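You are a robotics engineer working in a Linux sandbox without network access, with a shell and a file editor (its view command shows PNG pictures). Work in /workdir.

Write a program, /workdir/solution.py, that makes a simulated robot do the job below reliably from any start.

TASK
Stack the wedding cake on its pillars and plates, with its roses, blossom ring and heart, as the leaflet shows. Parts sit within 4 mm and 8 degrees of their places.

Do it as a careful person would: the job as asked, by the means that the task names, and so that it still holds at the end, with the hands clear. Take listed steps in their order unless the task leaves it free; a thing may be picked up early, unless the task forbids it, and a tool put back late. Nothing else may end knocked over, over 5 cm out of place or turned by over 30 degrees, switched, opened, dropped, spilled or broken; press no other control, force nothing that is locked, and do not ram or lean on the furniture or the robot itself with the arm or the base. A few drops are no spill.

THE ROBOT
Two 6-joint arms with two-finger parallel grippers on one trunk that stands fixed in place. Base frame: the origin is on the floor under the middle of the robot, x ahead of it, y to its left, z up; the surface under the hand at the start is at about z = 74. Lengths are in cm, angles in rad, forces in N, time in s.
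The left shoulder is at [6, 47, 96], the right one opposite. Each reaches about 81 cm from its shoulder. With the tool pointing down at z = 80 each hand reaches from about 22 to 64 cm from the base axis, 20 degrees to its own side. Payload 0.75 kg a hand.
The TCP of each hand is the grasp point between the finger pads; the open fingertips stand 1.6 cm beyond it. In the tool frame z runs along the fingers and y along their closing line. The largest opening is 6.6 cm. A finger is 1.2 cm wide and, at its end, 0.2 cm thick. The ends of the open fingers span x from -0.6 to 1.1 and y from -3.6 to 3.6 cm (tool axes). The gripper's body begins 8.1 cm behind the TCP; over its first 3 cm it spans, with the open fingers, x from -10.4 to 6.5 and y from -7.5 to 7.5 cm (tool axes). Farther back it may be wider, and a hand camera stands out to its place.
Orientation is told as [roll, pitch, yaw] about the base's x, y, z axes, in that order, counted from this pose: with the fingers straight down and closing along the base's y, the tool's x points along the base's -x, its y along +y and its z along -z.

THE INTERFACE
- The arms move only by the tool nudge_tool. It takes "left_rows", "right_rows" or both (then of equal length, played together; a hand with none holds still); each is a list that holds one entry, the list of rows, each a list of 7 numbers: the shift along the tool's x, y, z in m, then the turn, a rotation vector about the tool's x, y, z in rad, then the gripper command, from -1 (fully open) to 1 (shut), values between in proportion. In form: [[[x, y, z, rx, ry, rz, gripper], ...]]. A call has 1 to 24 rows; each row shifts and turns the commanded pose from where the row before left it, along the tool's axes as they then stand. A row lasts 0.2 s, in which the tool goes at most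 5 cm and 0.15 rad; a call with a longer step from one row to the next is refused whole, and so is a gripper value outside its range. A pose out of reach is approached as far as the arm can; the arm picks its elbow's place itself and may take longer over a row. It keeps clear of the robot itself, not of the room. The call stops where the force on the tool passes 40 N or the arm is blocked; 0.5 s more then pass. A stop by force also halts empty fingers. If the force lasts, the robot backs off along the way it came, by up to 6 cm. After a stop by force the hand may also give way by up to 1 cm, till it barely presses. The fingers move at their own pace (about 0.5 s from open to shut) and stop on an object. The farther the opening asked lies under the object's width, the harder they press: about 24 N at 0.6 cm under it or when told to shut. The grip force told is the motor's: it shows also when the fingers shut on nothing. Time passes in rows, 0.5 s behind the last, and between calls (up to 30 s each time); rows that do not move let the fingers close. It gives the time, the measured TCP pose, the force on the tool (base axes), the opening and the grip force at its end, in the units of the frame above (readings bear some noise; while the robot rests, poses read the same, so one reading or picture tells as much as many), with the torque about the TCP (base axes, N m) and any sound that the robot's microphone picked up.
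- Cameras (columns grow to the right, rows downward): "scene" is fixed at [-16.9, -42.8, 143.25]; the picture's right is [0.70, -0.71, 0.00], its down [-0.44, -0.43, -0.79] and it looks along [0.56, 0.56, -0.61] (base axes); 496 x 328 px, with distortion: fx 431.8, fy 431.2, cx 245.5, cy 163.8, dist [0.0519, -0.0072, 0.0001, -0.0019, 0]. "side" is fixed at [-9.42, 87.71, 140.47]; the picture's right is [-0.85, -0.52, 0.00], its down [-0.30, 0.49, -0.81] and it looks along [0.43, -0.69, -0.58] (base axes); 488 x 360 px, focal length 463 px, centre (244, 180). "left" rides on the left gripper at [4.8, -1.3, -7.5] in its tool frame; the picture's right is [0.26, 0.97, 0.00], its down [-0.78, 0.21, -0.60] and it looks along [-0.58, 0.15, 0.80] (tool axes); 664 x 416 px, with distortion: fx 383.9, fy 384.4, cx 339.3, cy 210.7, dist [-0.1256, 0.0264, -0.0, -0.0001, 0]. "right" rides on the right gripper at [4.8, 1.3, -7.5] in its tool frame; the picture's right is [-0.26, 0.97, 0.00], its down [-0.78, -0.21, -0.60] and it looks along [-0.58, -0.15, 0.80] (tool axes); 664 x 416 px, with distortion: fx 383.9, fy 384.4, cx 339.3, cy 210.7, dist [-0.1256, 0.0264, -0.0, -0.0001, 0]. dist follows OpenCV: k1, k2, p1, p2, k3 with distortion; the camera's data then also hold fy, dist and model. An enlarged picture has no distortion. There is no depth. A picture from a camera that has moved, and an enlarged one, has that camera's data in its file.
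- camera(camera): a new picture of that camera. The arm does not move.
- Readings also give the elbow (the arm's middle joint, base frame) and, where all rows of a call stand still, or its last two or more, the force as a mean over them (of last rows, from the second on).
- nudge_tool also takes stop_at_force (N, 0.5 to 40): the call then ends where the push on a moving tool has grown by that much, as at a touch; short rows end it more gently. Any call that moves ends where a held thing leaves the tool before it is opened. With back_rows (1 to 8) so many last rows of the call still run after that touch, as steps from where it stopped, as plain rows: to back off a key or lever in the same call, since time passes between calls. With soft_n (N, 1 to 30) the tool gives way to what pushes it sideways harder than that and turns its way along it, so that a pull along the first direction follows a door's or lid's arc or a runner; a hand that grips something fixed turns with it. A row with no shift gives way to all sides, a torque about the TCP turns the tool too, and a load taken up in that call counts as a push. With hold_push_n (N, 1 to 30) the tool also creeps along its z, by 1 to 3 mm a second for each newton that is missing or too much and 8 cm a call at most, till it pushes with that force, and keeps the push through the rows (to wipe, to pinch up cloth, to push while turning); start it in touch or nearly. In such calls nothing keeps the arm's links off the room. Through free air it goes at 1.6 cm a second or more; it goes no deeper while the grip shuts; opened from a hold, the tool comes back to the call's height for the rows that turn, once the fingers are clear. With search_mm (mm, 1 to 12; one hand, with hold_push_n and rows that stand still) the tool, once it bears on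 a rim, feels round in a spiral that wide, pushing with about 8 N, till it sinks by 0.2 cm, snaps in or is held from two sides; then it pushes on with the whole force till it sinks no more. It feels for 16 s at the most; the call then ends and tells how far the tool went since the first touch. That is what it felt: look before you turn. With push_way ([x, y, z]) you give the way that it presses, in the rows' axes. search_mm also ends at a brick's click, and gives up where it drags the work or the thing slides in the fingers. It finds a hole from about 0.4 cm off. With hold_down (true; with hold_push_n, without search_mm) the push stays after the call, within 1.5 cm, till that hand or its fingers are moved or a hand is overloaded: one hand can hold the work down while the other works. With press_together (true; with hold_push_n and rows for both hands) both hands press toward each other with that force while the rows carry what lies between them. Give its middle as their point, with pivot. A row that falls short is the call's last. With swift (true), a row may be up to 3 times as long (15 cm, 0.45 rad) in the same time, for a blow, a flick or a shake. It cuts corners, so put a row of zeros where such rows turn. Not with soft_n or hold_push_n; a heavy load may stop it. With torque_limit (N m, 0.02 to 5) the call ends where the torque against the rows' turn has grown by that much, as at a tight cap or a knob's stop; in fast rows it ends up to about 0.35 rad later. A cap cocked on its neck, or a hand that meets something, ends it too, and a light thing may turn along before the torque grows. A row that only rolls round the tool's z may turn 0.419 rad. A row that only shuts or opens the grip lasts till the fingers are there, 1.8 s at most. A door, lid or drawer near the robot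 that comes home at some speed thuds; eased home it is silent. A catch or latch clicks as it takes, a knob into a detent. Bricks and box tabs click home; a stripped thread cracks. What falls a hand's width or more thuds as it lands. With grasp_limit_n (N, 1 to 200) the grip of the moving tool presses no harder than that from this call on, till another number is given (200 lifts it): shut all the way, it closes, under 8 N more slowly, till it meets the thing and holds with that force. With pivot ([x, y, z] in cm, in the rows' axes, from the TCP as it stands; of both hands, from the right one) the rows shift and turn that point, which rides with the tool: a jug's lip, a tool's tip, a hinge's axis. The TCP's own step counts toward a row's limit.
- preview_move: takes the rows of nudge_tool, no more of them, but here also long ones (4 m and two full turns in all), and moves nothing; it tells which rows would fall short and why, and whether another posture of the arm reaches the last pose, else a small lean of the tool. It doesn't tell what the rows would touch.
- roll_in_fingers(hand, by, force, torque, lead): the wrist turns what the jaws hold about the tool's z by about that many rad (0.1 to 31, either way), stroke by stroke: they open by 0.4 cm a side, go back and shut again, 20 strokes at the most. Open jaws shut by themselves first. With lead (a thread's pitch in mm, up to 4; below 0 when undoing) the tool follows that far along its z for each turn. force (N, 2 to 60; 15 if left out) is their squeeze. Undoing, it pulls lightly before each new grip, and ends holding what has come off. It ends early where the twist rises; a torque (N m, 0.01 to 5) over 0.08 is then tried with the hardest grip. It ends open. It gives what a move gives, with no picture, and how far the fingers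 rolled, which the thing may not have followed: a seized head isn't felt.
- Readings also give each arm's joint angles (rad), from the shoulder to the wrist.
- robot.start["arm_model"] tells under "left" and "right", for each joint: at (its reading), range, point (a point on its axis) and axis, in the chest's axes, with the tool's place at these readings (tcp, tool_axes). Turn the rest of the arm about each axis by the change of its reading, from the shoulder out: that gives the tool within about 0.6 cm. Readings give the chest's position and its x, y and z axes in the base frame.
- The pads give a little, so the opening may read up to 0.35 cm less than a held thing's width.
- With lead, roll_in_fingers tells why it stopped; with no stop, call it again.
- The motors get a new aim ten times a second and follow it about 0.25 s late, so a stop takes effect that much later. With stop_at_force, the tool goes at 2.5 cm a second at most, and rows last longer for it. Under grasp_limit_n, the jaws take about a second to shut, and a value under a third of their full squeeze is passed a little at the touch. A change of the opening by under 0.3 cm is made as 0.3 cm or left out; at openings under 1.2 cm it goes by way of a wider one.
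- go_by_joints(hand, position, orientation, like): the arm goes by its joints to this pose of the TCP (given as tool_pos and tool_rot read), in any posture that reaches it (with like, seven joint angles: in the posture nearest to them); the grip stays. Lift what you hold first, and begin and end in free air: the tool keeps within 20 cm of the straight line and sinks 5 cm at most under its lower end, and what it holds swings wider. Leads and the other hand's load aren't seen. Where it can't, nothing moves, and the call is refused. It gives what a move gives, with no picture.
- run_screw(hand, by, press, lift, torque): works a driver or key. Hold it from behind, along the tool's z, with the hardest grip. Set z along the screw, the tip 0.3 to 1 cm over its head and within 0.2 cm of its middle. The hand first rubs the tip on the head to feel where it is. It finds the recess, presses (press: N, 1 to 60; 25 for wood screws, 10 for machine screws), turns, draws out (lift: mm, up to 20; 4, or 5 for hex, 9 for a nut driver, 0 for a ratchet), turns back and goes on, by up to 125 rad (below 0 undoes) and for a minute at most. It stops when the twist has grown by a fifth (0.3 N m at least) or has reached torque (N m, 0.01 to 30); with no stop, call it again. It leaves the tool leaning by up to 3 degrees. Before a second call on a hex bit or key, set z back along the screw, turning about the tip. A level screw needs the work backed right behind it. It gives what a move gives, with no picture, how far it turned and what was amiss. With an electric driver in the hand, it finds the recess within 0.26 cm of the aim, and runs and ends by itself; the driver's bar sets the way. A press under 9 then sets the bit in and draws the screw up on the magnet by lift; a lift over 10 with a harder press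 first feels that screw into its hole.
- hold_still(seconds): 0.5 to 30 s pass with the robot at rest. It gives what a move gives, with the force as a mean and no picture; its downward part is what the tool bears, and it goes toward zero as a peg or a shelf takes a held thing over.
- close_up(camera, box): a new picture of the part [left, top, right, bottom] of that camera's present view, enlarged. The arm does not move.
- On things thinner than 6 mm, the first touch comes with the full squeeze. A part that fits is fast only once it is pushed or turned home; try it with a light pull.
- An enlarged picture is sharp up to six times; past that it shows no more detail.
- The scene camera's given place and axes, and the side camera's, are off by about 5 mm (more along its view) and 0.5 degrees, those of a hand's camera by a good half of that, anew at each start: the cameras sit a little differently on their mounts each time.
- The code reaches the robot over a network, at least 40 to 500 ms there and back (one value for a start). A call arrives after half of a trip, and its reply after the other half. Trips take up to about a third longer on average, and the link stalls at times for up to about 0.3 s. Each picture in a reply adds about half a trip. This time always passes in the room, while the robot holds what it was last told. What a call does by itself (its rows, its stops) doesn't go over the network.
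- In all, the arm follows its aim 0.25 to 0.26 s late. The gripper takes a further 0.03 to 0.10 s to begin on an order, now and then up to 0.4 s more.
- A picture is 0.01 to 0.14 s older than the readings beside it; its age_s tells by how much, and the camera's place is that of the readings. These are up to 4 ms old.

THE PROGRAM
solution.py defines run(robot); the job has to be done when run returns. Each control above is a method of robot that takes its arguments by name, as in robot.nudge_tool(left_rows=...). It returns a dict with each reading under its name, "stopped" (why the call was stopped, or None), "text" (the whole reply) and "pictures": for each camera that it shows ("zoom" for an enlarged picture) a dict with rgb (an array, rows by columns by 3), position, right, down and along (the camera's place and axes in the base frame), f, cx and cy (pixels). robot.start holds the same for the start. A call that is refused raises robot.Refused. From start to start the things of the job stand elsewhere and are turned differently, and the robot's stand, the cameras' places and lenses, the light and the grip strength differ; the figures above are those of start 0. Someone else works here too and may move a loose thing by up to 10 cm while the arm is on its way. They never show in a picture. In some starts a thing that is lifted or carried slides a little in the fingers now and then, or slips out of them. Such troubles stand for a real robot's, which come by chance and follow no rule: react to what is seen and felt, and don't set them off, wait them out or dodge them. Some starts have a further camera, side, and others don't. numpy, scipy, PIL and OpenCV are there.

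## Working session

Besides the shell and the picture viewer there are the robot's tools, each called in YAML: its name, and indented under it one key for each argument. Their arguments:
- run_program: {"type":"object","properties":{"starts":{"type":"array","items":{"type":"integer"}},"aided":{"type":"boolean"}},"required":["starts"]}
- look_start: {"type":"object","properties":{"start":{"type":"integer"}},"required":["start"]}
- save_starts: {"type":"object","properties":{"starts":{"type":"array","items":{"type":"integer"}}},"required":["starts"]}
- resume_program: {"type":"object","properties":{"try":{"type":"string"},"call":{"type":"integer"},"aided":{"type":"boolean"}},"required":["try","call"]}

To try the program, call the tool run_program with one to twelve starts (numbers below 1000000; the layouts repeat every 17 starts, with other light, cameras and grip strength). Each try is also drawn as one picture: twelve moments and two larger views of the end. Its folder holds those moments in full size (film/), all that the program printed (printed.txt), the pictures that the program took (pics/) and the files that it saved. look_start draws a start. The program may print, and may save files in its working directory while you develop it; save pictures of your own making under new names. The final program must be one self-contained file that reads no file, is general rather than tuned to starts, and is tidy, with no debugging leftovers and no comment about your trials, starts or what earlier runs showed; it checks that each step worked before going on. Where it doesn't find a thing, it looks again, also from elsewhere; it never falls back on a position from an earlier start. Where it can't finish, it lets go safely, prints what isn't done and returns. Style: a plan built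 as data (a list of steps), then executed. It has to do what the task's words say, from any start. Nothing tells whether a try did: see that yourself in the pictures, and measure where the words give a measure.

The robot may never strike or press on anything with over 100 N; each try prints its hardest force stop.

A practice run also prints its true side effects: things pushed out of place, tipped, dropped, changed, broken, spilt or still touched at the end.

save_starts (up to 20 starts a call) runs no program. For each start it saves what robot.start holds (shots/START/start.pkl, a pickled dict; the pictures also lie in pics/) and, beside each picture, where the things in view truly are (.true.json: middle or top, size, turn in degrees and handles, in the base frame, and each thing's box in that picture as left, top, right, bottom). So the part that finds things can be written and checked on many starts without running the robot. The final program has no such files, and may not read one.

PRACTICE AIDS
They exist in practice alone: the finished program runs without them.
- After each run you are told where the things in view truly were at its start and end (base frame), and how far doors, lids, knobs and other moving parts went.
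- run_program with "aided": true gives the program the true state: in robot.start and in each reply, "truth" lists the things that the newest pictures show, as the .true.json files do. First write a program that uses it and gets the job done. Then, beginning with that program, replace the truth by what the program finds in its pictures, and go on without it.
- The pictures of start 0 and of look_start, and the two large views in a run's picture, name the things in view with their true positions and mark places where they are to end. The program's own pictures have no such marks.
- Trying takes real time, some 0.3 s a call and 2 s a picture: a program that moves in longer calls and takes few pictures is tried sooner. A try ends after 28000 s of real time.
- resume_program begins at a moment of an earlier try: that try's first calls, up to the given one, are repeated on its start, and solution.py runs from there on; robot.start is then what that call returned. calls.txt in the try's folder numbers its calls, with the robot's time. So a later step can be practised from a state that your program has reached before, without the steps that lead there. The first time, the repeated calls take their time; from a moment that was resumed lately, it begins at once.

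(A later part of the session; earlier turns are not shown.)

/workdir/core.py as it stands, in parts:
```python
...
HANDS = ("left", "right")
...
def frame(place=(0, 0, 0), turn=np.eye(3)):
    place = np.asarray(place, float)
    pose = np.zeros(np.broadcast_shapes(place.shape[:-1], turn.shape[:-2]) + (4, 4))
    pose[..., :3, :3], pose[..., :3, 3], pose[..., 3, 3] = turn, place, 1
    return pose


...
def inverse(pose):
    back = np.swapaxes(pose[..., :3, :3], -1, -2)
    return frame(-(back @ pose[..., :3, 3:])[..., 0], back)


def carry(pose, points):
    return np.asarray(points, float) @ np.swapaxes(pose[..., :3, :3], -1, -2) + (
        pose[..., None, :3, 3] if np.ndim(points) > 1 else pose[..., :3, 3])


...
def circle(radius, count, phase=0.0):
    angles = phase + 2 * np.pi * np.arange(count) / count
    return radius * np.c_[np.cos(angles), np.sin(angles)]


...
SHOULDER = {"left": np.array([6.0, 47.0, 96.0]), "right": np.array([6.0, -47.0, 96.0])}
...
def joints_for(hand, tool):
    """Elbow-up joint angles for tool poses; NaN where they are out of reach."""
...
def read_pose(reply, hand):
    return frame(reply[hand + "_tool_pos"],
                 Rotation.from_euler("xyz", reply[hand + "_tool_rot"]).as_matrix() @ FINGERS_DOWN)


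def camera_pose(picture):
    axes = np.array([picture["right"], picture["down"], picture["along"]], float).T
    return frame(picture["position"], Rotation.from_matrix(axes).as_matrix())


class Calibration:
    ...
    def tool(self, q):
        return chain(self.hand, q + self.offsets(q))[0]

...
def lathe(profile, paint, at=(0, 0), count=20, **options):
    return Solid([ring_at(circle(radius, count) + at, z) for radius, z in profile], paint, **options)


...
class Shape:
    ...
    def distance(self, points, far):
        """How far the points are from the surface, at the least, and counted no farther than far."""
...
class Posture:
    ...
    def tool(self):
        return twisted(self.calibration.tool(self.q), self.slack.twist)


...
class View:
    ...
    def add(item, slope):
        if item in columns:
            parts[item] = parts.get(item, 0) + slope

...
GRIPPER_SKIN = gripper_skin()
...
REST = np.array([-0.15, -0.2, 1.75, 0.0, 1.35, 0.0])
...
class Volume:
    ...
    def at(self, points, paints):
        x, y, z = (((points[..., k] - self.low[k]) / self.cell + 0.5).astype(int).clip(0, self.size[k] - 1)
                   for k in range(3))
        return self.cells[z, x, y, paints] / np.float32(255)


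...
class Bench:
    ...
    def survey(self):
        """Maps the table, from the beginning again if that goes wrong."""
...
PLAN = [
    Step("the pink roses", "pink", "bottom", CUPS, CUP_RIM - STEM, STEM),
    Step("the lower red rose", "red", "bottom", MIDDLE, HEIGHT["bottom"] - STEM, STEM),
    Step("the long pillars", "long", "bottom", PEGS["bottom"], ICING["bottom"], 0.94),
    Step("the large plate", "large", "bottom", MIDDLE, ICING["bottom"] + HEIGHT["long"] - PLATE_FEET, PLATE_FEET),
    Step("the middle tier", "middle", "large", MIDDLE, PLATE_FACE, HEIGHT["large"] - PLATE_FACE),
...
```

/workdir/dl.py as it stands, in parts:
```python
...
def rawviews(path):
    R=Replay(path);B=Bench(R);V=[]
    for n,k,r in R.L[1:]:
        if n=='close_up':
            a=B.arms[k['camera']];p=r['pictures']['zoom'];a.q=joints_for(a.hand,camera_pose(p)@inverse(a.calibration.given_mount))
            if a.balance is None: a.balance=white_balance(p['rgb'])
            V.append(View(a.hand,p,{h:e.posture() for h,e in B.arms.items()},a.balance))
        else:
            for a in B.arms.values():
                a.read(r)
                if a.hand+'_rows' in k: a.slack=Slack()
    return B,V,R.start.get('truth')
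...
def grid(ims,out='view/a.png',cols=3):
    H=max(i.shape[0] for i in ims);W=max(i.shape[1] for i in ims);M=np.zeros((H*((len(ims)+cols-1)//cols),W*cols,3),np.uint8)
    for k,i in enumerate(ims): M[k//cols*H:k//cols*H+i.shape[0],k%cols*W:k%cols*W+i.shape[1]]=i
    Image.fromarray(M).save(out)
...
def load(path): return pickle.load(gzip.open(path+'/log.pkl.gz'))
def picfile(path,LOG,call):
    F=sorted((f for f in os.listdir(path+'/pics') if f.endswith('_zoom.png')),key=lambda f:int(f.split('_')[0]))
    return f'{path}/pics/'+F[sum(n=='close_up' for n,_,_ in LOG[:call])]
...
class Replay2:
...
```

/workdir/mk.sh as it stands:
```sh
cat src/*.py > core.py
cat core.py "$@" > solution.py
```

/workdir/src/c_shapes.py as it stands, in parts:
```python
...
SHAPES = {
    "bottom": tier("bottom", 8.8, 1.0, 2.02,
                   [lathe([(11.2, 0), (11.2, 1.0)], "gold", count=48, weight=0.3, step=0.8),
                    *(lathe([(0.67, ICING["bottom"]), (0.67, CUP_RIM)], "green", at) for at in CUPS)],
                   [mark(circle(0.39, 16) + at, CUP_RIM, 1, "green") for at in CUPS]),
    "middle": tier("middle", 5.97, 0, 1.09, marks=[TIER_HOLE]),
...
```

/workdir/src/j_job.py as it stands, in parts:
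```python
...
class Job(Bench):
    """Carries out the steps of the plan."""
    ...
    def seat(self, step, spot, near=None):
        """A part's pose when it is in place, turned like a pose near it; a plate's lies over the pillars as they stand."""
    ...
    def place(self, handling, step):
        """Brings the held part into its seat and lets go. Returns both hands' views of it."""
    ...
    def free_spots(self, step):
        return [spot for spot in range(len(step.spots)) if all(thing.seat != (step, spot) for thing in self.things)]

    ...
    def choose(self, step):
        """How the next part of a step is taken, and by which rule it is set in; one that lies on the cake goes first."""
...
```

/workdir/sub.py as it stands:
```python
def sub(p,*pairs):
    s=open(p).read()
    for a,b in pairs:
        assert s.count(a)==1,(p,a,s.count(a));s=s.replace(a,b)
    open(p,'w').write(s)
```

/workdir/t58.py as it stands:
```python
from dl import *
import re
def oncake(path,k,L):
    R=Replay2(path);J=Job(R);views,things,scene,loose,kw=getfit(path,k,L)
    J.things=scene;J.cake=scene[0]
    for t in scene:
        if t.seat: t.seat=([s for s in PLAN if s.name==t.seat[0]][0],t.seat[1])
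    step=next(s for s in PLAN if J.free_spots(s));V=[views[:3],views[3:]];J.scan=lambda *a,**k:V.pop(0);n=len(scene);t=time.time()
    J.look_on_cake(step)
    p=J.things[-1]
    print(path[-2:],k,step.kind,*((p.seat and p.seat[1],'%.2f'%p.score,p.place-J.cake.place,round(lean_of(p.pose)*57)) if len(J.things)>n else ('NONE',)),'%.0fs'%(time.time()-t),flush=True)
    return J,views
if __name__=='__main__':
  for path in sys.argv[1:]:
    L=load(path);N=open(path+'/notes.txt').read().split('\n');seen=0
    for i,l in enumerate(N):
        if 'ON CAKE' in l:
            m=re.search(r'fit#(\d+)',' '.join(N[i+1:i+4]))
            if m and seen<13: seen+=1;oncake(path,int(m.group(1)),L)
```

```bash
cd /workdir; sh mk.sh dev_job.py; sed -n 328,338p runs/027_start63/notes.txt | cut -c1-200; sed -n 324,333p runs/027_start80/notes.txt | cut -c1-200; grep -n '"stand"' -A6 src/c_shapes.py; cat t56.py; python t56.py runs/027_start63 578 586; python t56.py runs/027_start80 561 568
```

```text
568    fit#109 2 mid 0.67/12 sho 0.78/23 moved [-0.11  0.02  0.12  0.26 -0.01  0.  ] slack [-0.83  0.98 -2.14 -0.3  -0.1  -0.06]
568    observe 0.78 [ 0.35 -0.54  2.69 -0.33 -0.15  0.  ]
570      glide [-2.19 -2.4   1.06 -0.07  0.2  -0.11]
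572    fit#110 2 mid 0.70/12 sho 0.82/22 moved [-0.03  0.05 -2.35  0.29  0.46  0.57] slack [-2.32  0.18 -2.7  -0.15 -0.24 -0.08]
572   CHECK True 0.82 [-0.03 -0.23  0.73 -0.01  0.32  0.  ]
572 PICK small left [23.57 52.29 74.84] lean 0 tilt 15  spot 0 gap 1.6
577    fit#111 1 sma 0.77/16 moved [-0.3  -0.06 -0.01  0.21 -0.19 -0.38] slack [ 0.02  0.    0.06 -0.02  0.02  0.  ]
578      glide [-2.48  7.7   0.46  1.2  -0.34 -0.69]
584      settle 7 [-0.84 -0.15  3.64]
585 TROUBLE the left arm fell short (row 2 (row 2: the arm would meet the robot's body; short by 0.4 cm and 0.0 rad)) ['execute', 'advance', 'pick', 'glide', 'follow', 'send']
589 EVERYWHERE
553    observe 0.75 [-0.88 -1.62  1.59  0.6  -0.22  0.  ]
555      glide [-2.45 -1.66  1.61  0.07  0.25  0.11]
557    fit#107 2 mid 0.72/7 sho 0.66/26 moved [-0.15  0.84  0.35 -1.45 -1.    0.25] slack [-5.82  0.2  -0.94 -1.18 -0.52 -0.03]
557   CHECK True 0.67 [-0.41 -1.24 -1.54 -0.67 -1.93  0.  ]
557 PICK small left [23.61 52.3  74.82] lean 0 tilt 15  spot 0 gap 1.6
562    fit#108 1 sma 0.74/17 moved [-1.65 -0.26 -0.01  0.32 -0.04 -0.57] slack [ 0.1   0.01  0.08 -0.03  0.    0.  ]
563      glide [-1.14  2.74  0.05  0.3   0.7  -0.54]
566      settle 4 [0.51 0.04 2.28]
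567 TROUBLE the left arm fell short (row 2 (row 2: the arm would meet the robot's body; short by 0.4 cm and 0.0 rad)) ['execute', 'advance', 'pick', 'glide', 'follow', 'send']
571 EVERYWHERE
128:    "stand": Shape([block(-25, 18.1, -62, 62, 70, 83, "dark", weight=0, step=100),
129-                    *(lathe([(9.7, 83), (9.7, 93), (7, 100)], "dark", at[:2], 12, weight=0) for at in SHOULDER.values())]),
130-}
from dl import *
path=sys.argv[1];L=load(path)[0]
for i in range(int(sys.argv[2]),int(sys.argv[3])):
    n,k,r=L[i]
    if n!='close_up':
        h='left' if 'left_rows' in k else 'right'
        print(i,n,h,len(k.get(h+'_rows',[[]])[0]),r[h+'_tool_pos'],r[h+'_tool_rot'],r[h+'_force'],r[h+'_gripper_width'],'q',r[h+'_joint angles'],(r['stopped'] or '')[:30],r.get('heard'))
    else: print(i,n,k)
578 nudge_tool left 8 [23.44, 52.44, 80.43] [-0.023, -0.239, -1.602] [2.2, 2.5, 8.9] 3.0 q [-0.513, 0.002, 0.0, 2.628, 0.307, 0.679, -2.374]  None
579 nudge_tool left 8 [23.16, 52.82, 80.43] [-0.025, -0.236, -1.606] [1.3, 2.8, 8.4] 3.0 q [-0.531, 0.0, 0.0, 2.628, 0.295, 0.682, -2.384]  None
580 nudge_tool left 8 [23.06, 53.08, 80.63] [-0.019, -0.229, -1.604] [1.4, 3.0, 7.6] 3.0 q [-0.541, -0.014, 0.0, 2.632, 0.286, 0.684, -2.386]  None
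581 nudge_tool left 8 [23.15, 52.98, 80.56] [-0.02, -0.227, -1.609] [1.6, 3.4, 8.2] 3.0 q [-0.532, -0.009, 0.0, 2.632, 0.286, 0.681, -2.382]  None
582 nudge_tool left 8 [23.16, 52.9, 80.34] [-0.023, -0.234, -1.613] [1.8, -1.5, 6.0] 3.0 q [-0.532, 0.003, 0.0, 2.63, 0.295, 0.675, -2.395]  None
583 nudge_tool left 8 [23.11, 53.09, 80.43] [-0.021, -0.228, -1.606] [2.7, 3.2, 8.6] 3.0 q [-0.539, -0.002, 0.0, 2.63, 0.29, 0.677, -2.389]  None
584 nudge_tool left 8 [23.08, 53.06, 80.42] [-0.021, -0.23, -1.606] [1.8, 3.4, 7.8] 3.0 q [-0.539, -0.002, 0.0, 2.632, 0.29, 0.677, -2.389]  None
585 nudge_tool left 23 [41.35, 52.6, 106.18] [-0.003, -0.215, 0.136] [-0.2, 1.9, -9.5] 3.0 q [-0.162, -0.145, 0.0, 1.744, 0.009, 1.328, -0.028]  None
561 close_up {'camera': 'left', 'box': [0, 0, 664, 416]}
562 nudge_tool left 6 [23.2, 53.0, 80.84] [-0.005, -0.225, -1.604] [3.3, 3.0, 7.3] 3.0 q [-0.539, -0.028, 0.0, 2.637, 0.297, 0.682, -2.389]  None
563 nudge_tool left 8 [23.21, 53.01, 80.45] [-0.005, -0.225, -1.613] [0.9, 2.5, 8.3] 3.0 q [-0.539, -0.01, 0.0, 2.639, 0.302, 0.665, -2.405]  None
564 nudge_tool left 8 [23.26, 53.08, 80.3] [-0.014, -0.218, -1.604] [2.7, 3.2, 9.3] 3.0 q [-0.532, -0.002, 0.0, 2.634, 0.29, 0.66, -2.381]  None
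565 nudge_tool left 8 [23.18, 53.07, 80.31] [-0.017, -0.22, -1.609] [1.9, 3.4, 8.3] 3.0 q [-0.531, -0.002, 0.0, 2.634, 0.286, 0.663, -2.382]  None
566 nudge_tool left 8 [23.15, 53.04, 80.29] [-0.017, -0.22, -1.609] [0.9, 2.4, 7.6] 3.0 q [-0.531, -0.002, 0.0, 2.635, 0.286, 0.661, -2.382]  None
567 nudge_tool left 23 [40.59, 52.54, 106.76] [-0.004, -0.217, 0.148] [0.8, 1.1, -9.5] 3.0 q [-0.162, -0.171, 0.0, 1.752, 0.007, 1.346, -0.017]  None
```

```bash
cd /workdir; sleep 1; timeout 570 python t58.py runs/027_start80 2>&1 | tail -15
```

```text
80 134 ring None 0.50 [ 0.1   0.03 27.63] 39 6s
80 138 ring None 0.45 [ 0.13 -0.02 27.66] 39 6s
80 143 ring None 0.43 [ 0.28 -0.06 27.68] 39 6s
80 148 ring None 0.41 [ 0.2  -0.07 27.59] 40 6s
80 153 ring None 0.53 [ 0.23 -0.11 27.62] 39 7s
80 158 ring None 0.47 [ 0.19 -0.1  27.64] 38 7s
80 163 ring None 0.45 [ 0.19 -0.15 27.58] 38 7s
80 168 ring None 0.47 [ 0.17 -0.1  27.59] 38 6s
80 173 ring None 0.45 [ 0.17 -0.17 27.56] 38 7s
80 178 ring None 0.60 [ 0.23 -0.09 27.64] 39 7s
```

```bash
cd /workdir; cat > t77.py <<'EOF'
from dl import *
import glob
col=Shape([lathe([(9.7, 83), (9.7, 93), (7, 100)], "dark", at[:2], 12, weight=0) for at in SHOULDER.values()])
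out=[]
for path in sorted(glob.glob('runs/02[467]_start*')):
    try: L=load(path)[0]
    except Exception: continue
    best={}
    for i,(n,k,r) in enumerate(L):
        if n=='nudge_tool':
            h='left' if 'left_rows' in k else 'right'
            T=read_pose(r,h);op=r[h+'_gripper_width']
            if np.linalg.norm((T[:3,3]-SHOULDER[h])[:2])>28: continue
            P=GRIPPER_SKIN[:,:3]+np.outer(GRIPPER_SKIN[:,3],[0,op,0]);W=carry(T,P)
            d=col.distance(W,6);j=d.argmin();d2=SHAPES['stand'].solids[0]
            short=any('out of reach' in a for a in r)
            if d[j]<best.get('d',9): best=dict(d=d[j],i=i,p=P[j],w=W[j],h=h)
    if best: out.append((best['d'],path[5:],best['i'],best['h'],best['p'],best['w']))
for o in sorted(out,key=lambda o:o[0])[:16]: print('%.2f'%o[0],*o[1:])
EOF
python t77.py; grep -n '"hand"' -B1 -A8 src/c_shapes.py
```

```text
1.60 027_start80 562 left [-2.2 -7.5 -7.5] [15.73 52.79 88.68]
1.65 027_start63 579 left [-2.2 -7.5 -7.5] [15.84 52.74 88.42]
1.95 027_start74 28 left [ 6.5 -2.3 -7.3] [14.   53.36 96.48]
2.01 024_start57 34 left [ 6.5 -2.3 -7.3] [13.88 53.71 96.23]
2.23 026_start61 64 right [ 2.65  5.95 -5.15] [ 15.93 -40.53  92.62]
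2.27 026_start67 49 right [ 6.5  2.3 -7.3] [  9.95 -36.8   95.44]
2.33 024_start53 54 right [-2.2  7.5 -7.5] [ 17.54 -48.81  93.67]
2.50 026_start76 63 right [ 2.2  7.5 -7.5] [ 16.85 -44.38  95.37]
2.51 024_start55 577 left [ 6.5 -2.3 -7.3] [16.65 48.79 96.48]
2.53 024_start56 69 right [  0.    7.5 -10.5] [ 16.95 -46.8   96.85]
2.68 024_start59 68 right [ 2.2  7.5 -7.5] [ 16.82 -44.47  96.02]
2.73 026_start70 49 right [-2.2  7.5 -9. ] [ 17.37 -49.4   94.82]
2.78 024_start58 32 left [ 6.5  2.3 -7.3] [16.03 45.16 98.82]
2.83 027_start77 36 left [  2.2  -7.5 -10.5] [17.49 47.71 95.98]
2.89 026_start63 27 left [ 6.5  2.3 -7.3] [ 15.7   45.88 100.51]
2.94 024_start52 21 left [  2.2  -7.5 -10.5] [17.59 47.77 95.99]
124-    "finger-": finger(-1),
125:    "hand": blocks((-2.2, 2.2, -7.5, 7.5, -10.5, -7.5), (-3.4, 3.4, -3, 3, -22, -8.5),
126-                   (-10.4, -3.4, -2.3, 2.3, -13, -9.3), (2.2, 6.5, -2.3, 2.3, -9.5, -7.3)),
127-    "link": blocks((-3.2, 3.2, -3.2, 3.2, -3, 33)),
128-    "stand": Shape([block(-25, 18.1, -62, 62, 70, 83, "dark", weight=0, step=100),
129-                    *(lathe([(9.7, 83), (9.7, 93), (7, 100)], "dark", at[:2], 12, weight=0) for at in SHOULDER.values())]),
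130-}
```

```bash
cd /workdir; cat > /tmp/e.py <<'EOF'
from sub import sub
sub('src/c_shapes.py',('lathe([(9.7, 83), (9.7, 93), (7, 100)]','lathe([(11, 83), (11, 90), (7, 100)]'))
EOF
PYTHONPATH=$PYTHONPATH:. python /tmp/e.py; sh mk.sh dev_job.py
cat > t78.py <<'EOF'
from dl import *
import glob
seen=set()
for path in sorted(glob.glob('runs/02[467]_start*'),reverse=True):
    s=int(path.split('start')[1])%17
    if s in seen or s%2!=int(sys.argv[1]): continue
    seen.add(s)
    R=Replay2(path);J=Job(R);things,cal=pickle.load(open(path+'/survey.pkl','rb'))
    J.things=things;J.cake=things[0];J.unknown=[]
    for h,a in J.arms.items(): a.calibration,a.balance=cal[h];a.q=REST
    o=[]
    for step in PLAN:
        for _ in J.free_spots(step):
            try: h,way=J.choose(step)
            except Trouble as e: o.append('FAIL '+step.kind);break
            near=np.linalg.norm((h.part.place-SHOULDER[h.arm.hand])[:2])
            if near<24 or h.spot is None or way is not step: o.append('%s%s d%.0f t%.0f %s'%(step.kind,h.arm.hand[0].upper(),near,np.degrees(np.arccos(min(1,-h.grasp[2,2]))),'' if h.spot is not None else 'RELAY'))
            spot=h.spot if h.spot is not None else J.free_spots(step)[0]
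            h.part.pose=J.seat(step,spot);h.part.seat=step,spot
    print(s,path[5:],o,flush=True)
EOF
(timeout 560 python t78.py 0 > /tmp/a0.txt 2>&1 &) ; timeout 560 python t78.py 1 > /tmp/a1.txt 2>&1; sleep 15; cat /tmp/a0.txt /tmp/a1.txt
```

```text
14 027_start82 ['topR d52 t0 RELAY']
12 027_start80 ['pinkL d23 t30 ', 'redL d21 t30 ', 'smallL d18 t0 ', 'ringL d17 t15 ']
10 027_start78 []
6 027_start74 ['smallL d22 t15 ']
4 027_start72 ['smallL d20 t15 ', 'ringL d23 t0 ']
8 026_start76 []
2 026_start70 []
0 026_start68 []
15 027_start83 []
13 027_start81 []
11 027_start79 []
9 027_start77 ['ringL d24 t0 ']
7 027_start75 ['smallL d22 t15 ']
5 027_start73 ['smallL d22 t15 ', 'ringL d23 t0 ']
3 026_start71 ['smallL d21 t15 ', 'ringL d23 t0 ']
1 026_start69 ['smallL d24 t15 ', 'ringL d23 t0 ', 'heartR d57 t54 ']
```

```bash
cd /workdir; grep -n "PICK\|TROUBLE\|FOUND\|SURVEY\|SET DOWN\|STOP" runs/027_start82/notes.txt | cut -c1-190; grep -n "PICK\|TROUBLE\|FOUND\|SURVEY\|SET DOWN\|STOP" runs/026_start65/notes.txt | cut -c1-190 | sed -n 10,24p
```

```text
1:74 SURVEY missing [] [44.59  9.6  74.  ] 0.6557251083530682 edge 24.18586078115485
2:74 PICK pink right [42.13 -5.38 74.83] lean 0 tilt 30  spot 2 gap 1.6
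24:104 PICK pink left [39.76 26.86 74.77] lean 0 tilt 30  spot 0 gap 1.6
46:135 PICK pink right [ 40.79 -11.69  74.85] lean 0 tilt 30  spot 3 gap 1.6
68:164 PICK pink left [40.   32.19 74.88] lean 0 tilt 30  spot 1 gap 1.6
90:195 PICK red right [35.39 -6.58 74.84] lean 0 tilt 42  spot 0 gap 1.6
112:224 PICK long right [ 50.08 -10.44  74.82] lean 0 tilt 42  spot 3 gap 1.6
131:250 PICK long left [50.04 26.48 74.81] lean 0 tilt 30  spot 0 gap 1.6
150:280 PICK long left [49.17 29.98 74.81] lean 0 tilt 30  spot 1 gap 1.6
169:313 PICK long right [53.07 -4.47 74.83] lean 0 tilt 30  spot 2 gap 1.6
188:343 PICK large right [ 38.33 -22.46  74.81] lean 0 tilt 54  spot 0 gap 1.6
207:375 PICK middle left [53.98 45.46 74.82] lean 0 tilt 15  spot 0 gap 1.6
230:412 PICK red left [34.25 27.21 74.74] lean 0 tilt 30  spot 0 gap 1.6
255:442 TROUBLE a part (red) is not where it should be [44.71  9.64 92.16]  ['execute', 'advance', 'check']
259:467 FOUND [('short', array([46.1 , -6.66, 74.82]), 0), ('red', array([44.61,  9.66, 92.28]), 1)] missing []
260:467 PICK short left [54.17 24.05 74.82] lean 1 tilt 30  spot 0 gap 1.6
262:470 TROUBLE a part (short) is not where it should be [54.17 24.05 74.82]  ['execute', 'advance', 'pick']
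264:492 FOUND [('red', array([44.61,  9.66, 92.28]), 1), ('short', array([58.16, 20.46, 74.86]), 90)] missing []
265:492 PICK short left [45.02 26.62 74.81] lean 0 tilt 30  spot 0 gap 1.6
287:523 PICK short right [46.1  -6.66 74.82] lean 0 tilt 54  spot 2 gap 1.6
309:560 PICK short right [ 45.33 -10.06  74.81] lean 1 tilt 42  spot 3 gap 1.6
328:588 PICK short left [58.16 20.46 74.86] lean 91 tilt 66  spot 1 gap 1.6
351:626 PICK small left [36.13 43.62 74.82] lean 0 tilt 15  spot 0 gap 1.6
370:658 PICK top right [ 51.9  -23.17  74.68] lean 1 tilt 0  spot None gap 1.6
377:667 SET DOWN
382:674 TROUBLE a part (top) is not where it should be [28.99  1.94 74.31]  ['execute', 'advance', 'set_down']
384:694 FOUND [('short', array([47.18, 12.41, 91.52]), 0), ('top', array([29.23,  1.89, 73.79]), 1)] missing []
385:694 PICK top left [29.23  1.89 73.79] lean 1 tilt 30  spot 0 gap 1.6
410:731 PICK ring left [33.45 33.18 74.8 ] lean 1 tilt 15  spot 0 gap 1.6
432:767 PICK heart left [ 35.15 -11.77  74.9 ] lean 0 tilt 42  spot 0 gap 1.6
178:372 PICK long right [53.07 -4.45 74.85] lean 0 tilt 30  spot 2 gap 1.6
197:401 PICK large right [ 38.32 -22.51  74.87] lean 0 tilt 54  spot 0 gap 1.6
216:434 PICK middle left [53.93 45.41 74.77] lean 0 tilt 15  spot 0 gap 1.6
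238:468 PICK red left [34.21 27.23 74.78] lean 0 tilt 30  spot 0 gap 1.6
266:502 PICK short left [44.96 26.58 74.79] lean 1 tilt 30  spot 0 gap 1.6
288:537 PICK short right [ 45.34 -10.1   74.84] lean 0 tilt 42  spot 3 gap 1.6
310:572 PICK short left [54.14 24.01 74.81] lean 0 tilt 30  spot 1 gap 1.6
312:575 TROUBLE a part (short) is not where it should be [54.14 24.01 74.81]  ['execute', 'advance', 'pick']
314:595 FOUND [('short', array([47.44,  6.94, 91.6 ]), 0), ('short', array([57.42, 19.7 , 74.96]), 91)] missing []
315:595 PICK short right [46.11 -6.69 74.84] lean 0 tilt 42  spot 2 gap 1.6
348:647 PICK short left [57.42 19.7  74.96] lean 91 tilt 66  spot 1 gap 1.6
367:676 PICK small left [36.09 43.57 74.79] lean 0 tilt 15  spot 0 gap 1.6
386:710 PICK top right [ 51.89 -23.23  74.7 ] lean 0 tilt 0  spot None gap 1.6
393:721 SET DOWN
398:729 TROUBLE a part (top) is not where it should be [29.05  2.19 74.37]  ['execute', 'advance', 'set_down']
```

```bash
cd /workdir; cat > t79.py <<'EOF'
from dl import *
path=sys.argv[1];P=np.array([float(a) for a in sys.argv[2:5]]);L=load(path)[0];ims=[];ks=[]
for k,(n,kw,r) in enumerate(L[:int(sys.argv[6])]):
    if n=='close_up' and k>int(sys.argv[5]):
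        p=r['pictures']['zoom'];C=camera_pose(p);loc=carry(inverse(C),P);H,W=p['rgb'][:2]
        if loc[2]>3:
            u,v=loc[:2]/loc[2]*p['f']+[p['cx'],p['cy']]
            if 10<u<W-10 and 10<v<H-10:
                im=np.array(Image.open(picfile(path,L,k)).convert('RGB'));R=int(8*p['f']/loc[2])
                M=np.float32([[80/R,0,80-u*80/R],[0,80/R,80-v*80/R]]);c=cv2.warpAffine(im,M,(160,160))
                cv2.circle(c,(80,80),3,(255,0,0),1);cv2.putText(c,str(k),(2,14),0,0.5,(255,0,0),1);ims.append(c)
grid(ims[:54],cols=9);print(len(ims))
EOF
python t79.py runs/027_start82 54.17 24.05 77 60 472
```

```text
69
```

View /workdir/view/a.png

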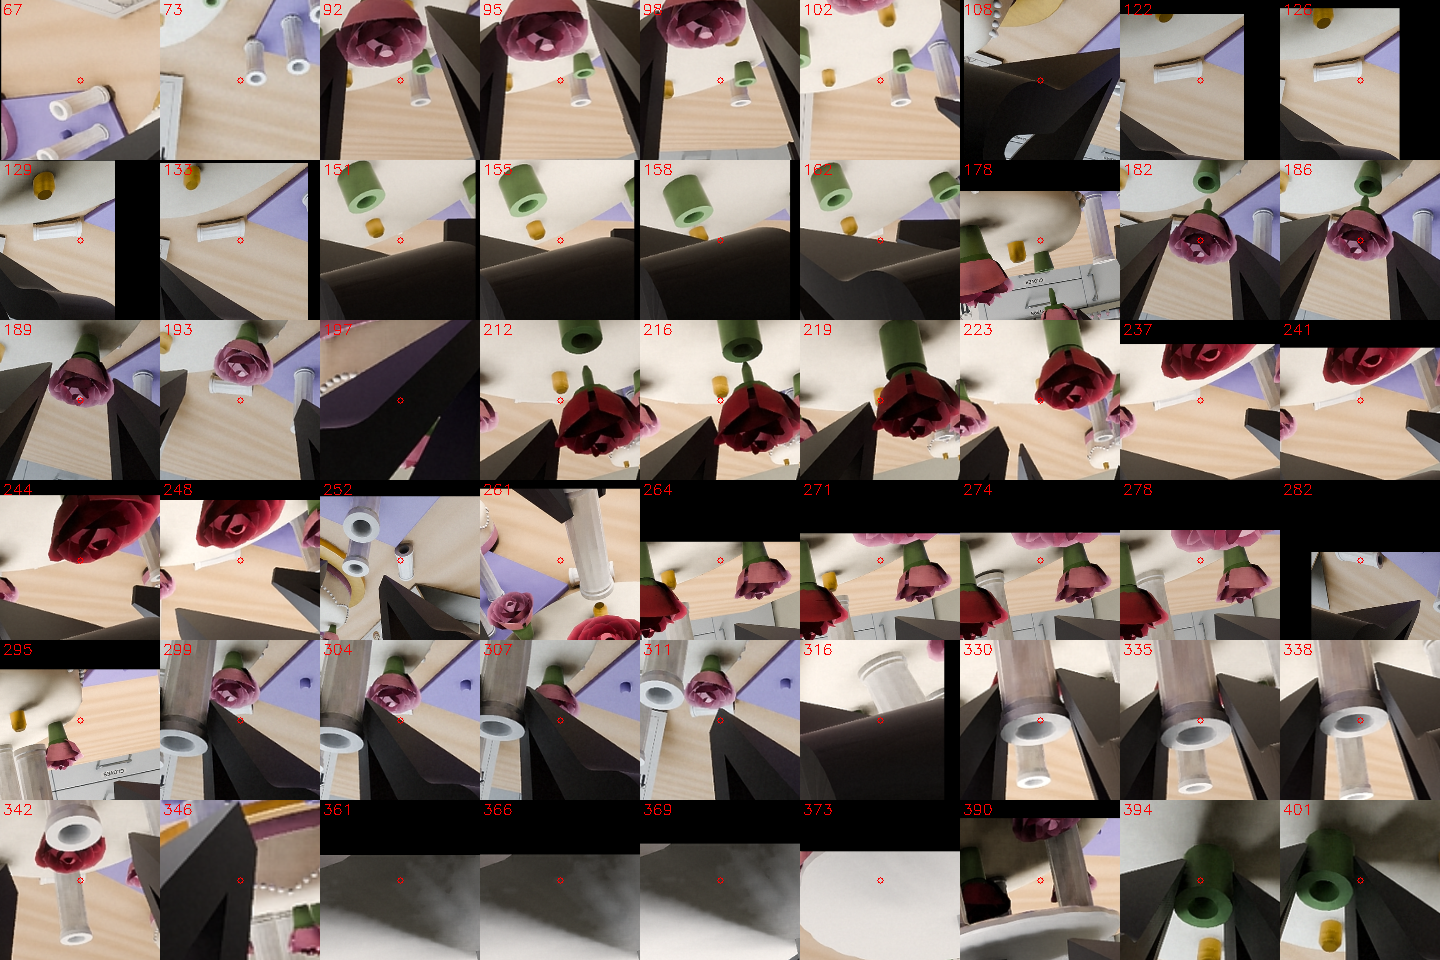

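```bash
cd /workdir; python t56.py runs/027_start82 84 123 | cut -c1-170; cat > t80.py <<'EOF'
from dl import *
path=sys.argv[1];L=load(path)[0];things,cal=pickle.load(open(path+'/survey.pkl','rb'));P=np.array([float(a) for a in sys.argv[2:4]])
t=min(things,key=lambda t:np.linalg.norm(t.place[:2]-P));print(t.kind,t.place)
pose={h:read_pose(L[0][2],h) for h in HANDS};op={h:6.6 for h in HANDS}
for i,(n,k,r) in enumerate(L[:int(sys.argv[5])]):
    if n=='nudge_tool':
        h='left' if 'left_rows' in k else 'right';T=pose[h];best=(9,)
        end=read_pose(r,h);Ts=[T]
        for row in k[h+'_rows'][0]: Ts.append(Ts[-1]@frame(np.array(row[:3])*100,Rotation.from_rotvec(row[3:6]).as_matrix()))
        if i>=int(sys.argv[4]):
          for j,T in enumerate(Ts):
            T=cal[h][0].tool(joints_for(h,T));Pn=GRIPPER_SKIN[:,:3]+np.outer(GRIPPER_SKIN[:,3],[0,op[h],0])
            d=t.shape.distance(carry(inverse(t.pose)@T,Pn),9)
            if d.min()<best[0]: best=(round(d.min(),2),j,len(Ts),Pn[d.argmin()])
          if best[0]<6: print(i,h,best)
        pose[h]=end;op[h]=r[h+'_gripper_width']
EOF
python t80.py runs/027_start82 54.17 24.05 60 125; python t79.py runs/026_start65 54.17 24.05 77 60 400
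```

```text
84 nudge_tool left 24 [45.35, 23.58, 93.54] [-0.447, -0.625, -1.494] [-17.8, 4.1, -0.5] 6.59 q [0.255, 0.545, 0.0, 1.382, 0.693, 1.539, -1.529]  None
85 nudge_tool left 10 [41.16, 12.27, 87.28] [-0.016, -1.086, -2.349] [-17.8, 8.8, 3.4] 6.59 q [0.438, 0.855, 0.0, 1.223, 0.977, 1.614, -2.175]  None
86 close_up {'camera': 'left', 'box': [91, 0, 549, 287]}
87 nudge_tool left 24 [44.5, 42.71, 102.93] [-0.194, -0.159, -0.473] [16.7, -1.0, 3.6] 6.59 q [-0.014, 0.058, 0.0, 1.623, 0.248, 1.417, -0.536]  None
88 nudge_tool left 24 [36.48, 28.05, 99.41] [-0.23, 0.888, 1.18] [1.6, 1.6, 6.5] 6.59 q [0.101, -0.003, 0.0, 2.073, 0.972, 1.271, 0.983]  None
89 nudge_tool left 24 [34.05, 18.41, 89.78] [1.26, -0.74, -2.492] [3.5, 0.7, 5.3] 6.59 q [0.504, 0.288, 0.0, 2.569, 2.45, 1.117, 2.519]  None
90 nudge_tool left 5 [35.98, 14.39, 86.55] [1.204, -0.812, -2.41] [-6.0, 6.4, 7.6] 6.59 q [0.621, 0.449, 0.0, 2.428, 2.604, 1.089, 2.553]  None
91 close_up {'camera': 'left', 'box': [80, 0, 548, 293]}
92 close_up {'camera': 'right', 'box': [0, 0, 664, 416]}
93 nudge_tool right 8 [36.61, 9.74, 86.12] [0.007, -0.538, 0.783] [-1.4, -4.3, 3.4] 2.77 q [1.127, 0.822, 0.0, 1.045, -0.239, 0.775, 0.469]  None
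94 close_up {'camera': 'left', 'box': [78, 0, 544, 292]}
95 close_up {'camera': 'right', 'box': [0, 0, 664, 416]}
96 nudge_tool right 9 [36.6, 9.79, 84.65] [0.009, -0.539, 0.782] [0.4, 2.0, 4.9] 2.77 q [1.127, 0.841, 0.0, 1.061, -0.248, 0.74, 0.483]  None
97 close_up {'camera': 'left', 'box': [78, 0, 545, 293]}
98 close_up {'camera': 'right', 'box': [0, 0, 664, 416]}
99 nudge_tool right 2 [36.58, 9.72, 84.53] [0.009, -0.536, 0.782] [-4.5, -10.7, 0.1] 4.55 q [1.127, 0.843, 0.0, 1.061, -0.248, 0.742, 0.483]  None
100 nudge_tool right 11 [35.18, 8.4, 87.99] [0.01, -0.54, 0.778] [10.8, 20.6, -5.2] 4.55 q [1.141, 0.726, 0.0, 1.162, -0.253, 0.756, 0.499]  None
101 close_up {'camera': 'left', 'box': [78, 0, 545, 293]}
102 close_up {'camera': 'right', 'box': [0, 0, 664, 416]}
103 nudge_tool right 2 [35.15, 8.28, 87.95] [0.008, -0.538, 0.778] [9.2, 22.1, -2.9] 6.55 q [1.141, 0.723, 0.0, 1.168, -0.255, 0.757, 0.501]  None
104 nudge_tool left 2 [36.07, 14.25, 86.45] [1.201, -0.808, -2.409] [-1.1, 2.6, 2.0] 4.29 q [0.623, 0.454, 0.0, 2.421, 2.604, 1.084, 2.553]  None
105 nudge_tool left 24 [20.11, 20.22, 90.06] [0.843, 0.127, 2.412] [-9.2, 6.4, 1.7] 4.29 q [0.567, 0.04, 0.0, 2.379, 1.019, 1.08, 2.244]  None
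106 nudge_tool left 24 [36.03, 26.87, 93.68] [0.021, -0.431, 0.614] [-8.2, 10.4, -2.3] 4.29 q [0.824, 0.063, 0.0, 1.984, -0.485, 1.108, 1.665]  None
107 nudge_tool left 8 [37.4, 26.77, 82.07] [0.025, -0.515, 0.555] [1.6, -2.6, 6.6] 4.29 q [0.836, 0.333, 0.0, 2.108, -0.761, 0.785, 1.972]  None
108 close_up {'camera': 'left', 'box': [0, 0, 664, 416]}
109 nudge_tool left 6 [38.12, 27.09, 80.81] [0.025, -0.511, 0.553] [-8.5, 7.6, 5.8] 4.29 q [0.813, 0.374, 0.0, 2.101, -0.787, 0.75, 1.983]  None
110 nudge_tool left 8 [38.53, 27.26, 80.13] [0.031, -0.517, 0.555] [-8.8, 7.6, 5.0] 4.29 q [0.805, 0.398, 0.0, 2.091, -0.803, 0.745, 1.998]  None
111 nudge_tool left 8 [39.43, 27.85, 78.39] [0.031, -0.515, 0.555] [-8.4, 6.1, 6.2] 4.29 q [0.775, 0.452, 0.0, 2.084, -0.852, 0.702, 2.03]  None
112 nudge_tool left 2 [39.54, 27.86, 78.39] [0.024, -0.518, 0.567] [-5.2, 5.4, 5.4] 2.74 q [0.773, 0.452, 0.0, 2.082, -0.855, 0.702, 2.042]  None
113 nudge_tool left 9 [39.4, 27.82, 81.15] [0.03, -0.508, 0.562] [-0.3, -0.6, -10.3] 2.77 q [0.773, 0.375, 0.0, 2.077, -0.775, 0.756, 1.934]  None
114 nudge_tool right 24 [40.13, -52.28, 107.49] [0.014, -0.239, -0.159] [10.1, -0.3, 1.5] 6.55 q [-0.161, -0.202, 0.0, 1.761, 0.014, 1.344, -0.007]  None
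115 nudge_tool left 21 [51.26, 10.95, 86.25] [0.006, -0.475, 0.038] [-14.1, 12.3, 1.8] 2.77 q [0.791, 0.686, 0.0, 1.274, -0.449, 0.902, 1.061]  None
116 nudge_tool right 24 [40.74, -0.02, 87.18] [-0.117, -1.194, 0.599] [-4.9, -7.4, 5.4] 6.55 q [1.129, 0.63, 0.0, 1.777, -2.054, 0.698, 2.402]  None
117 nudge_tool right 3 [39.2, 1.37, 86.49] [-0.059, -1.188, 0.597] [-0.6, -2.4, 6.0] 6.55 q [1.154, 0.644, 0.0, 1.777, -2.105, 0.677, 2.457]  None
118 close_up {'camera': 'right', 'box': [227, 0, 490, 165]}
119 nudge_tool right 24 [44.43, -6.21, 89.7] [-0.251, -0.307, 1.377] [-11.3, -12.4, -1.3] 6.55 q [0.838, 0.534, 0.0, 1.398, -0.086, 0.82, -0.456]  None
120 nudge_tool right 21 [52.64, 2.22, 87.33] [-0.967, -0.693, 2.814] [-21.6, -14.9, 4.7] 6.55 q [0.576, 1.054, 0.0, 0.841, 1.232, 0.998, -2.463]  None
121 close_up {'camera': 'right', 'box': [176, 0, 532, 223]}
122 close_up {'camera': 'left', 'box': [0, 0, 664, 416]}
short [54.17 24.05 74.82]
85 left (np.float32(5.93), 10, 11, array([ 6.5,  2.3, -9.5]))
53
```

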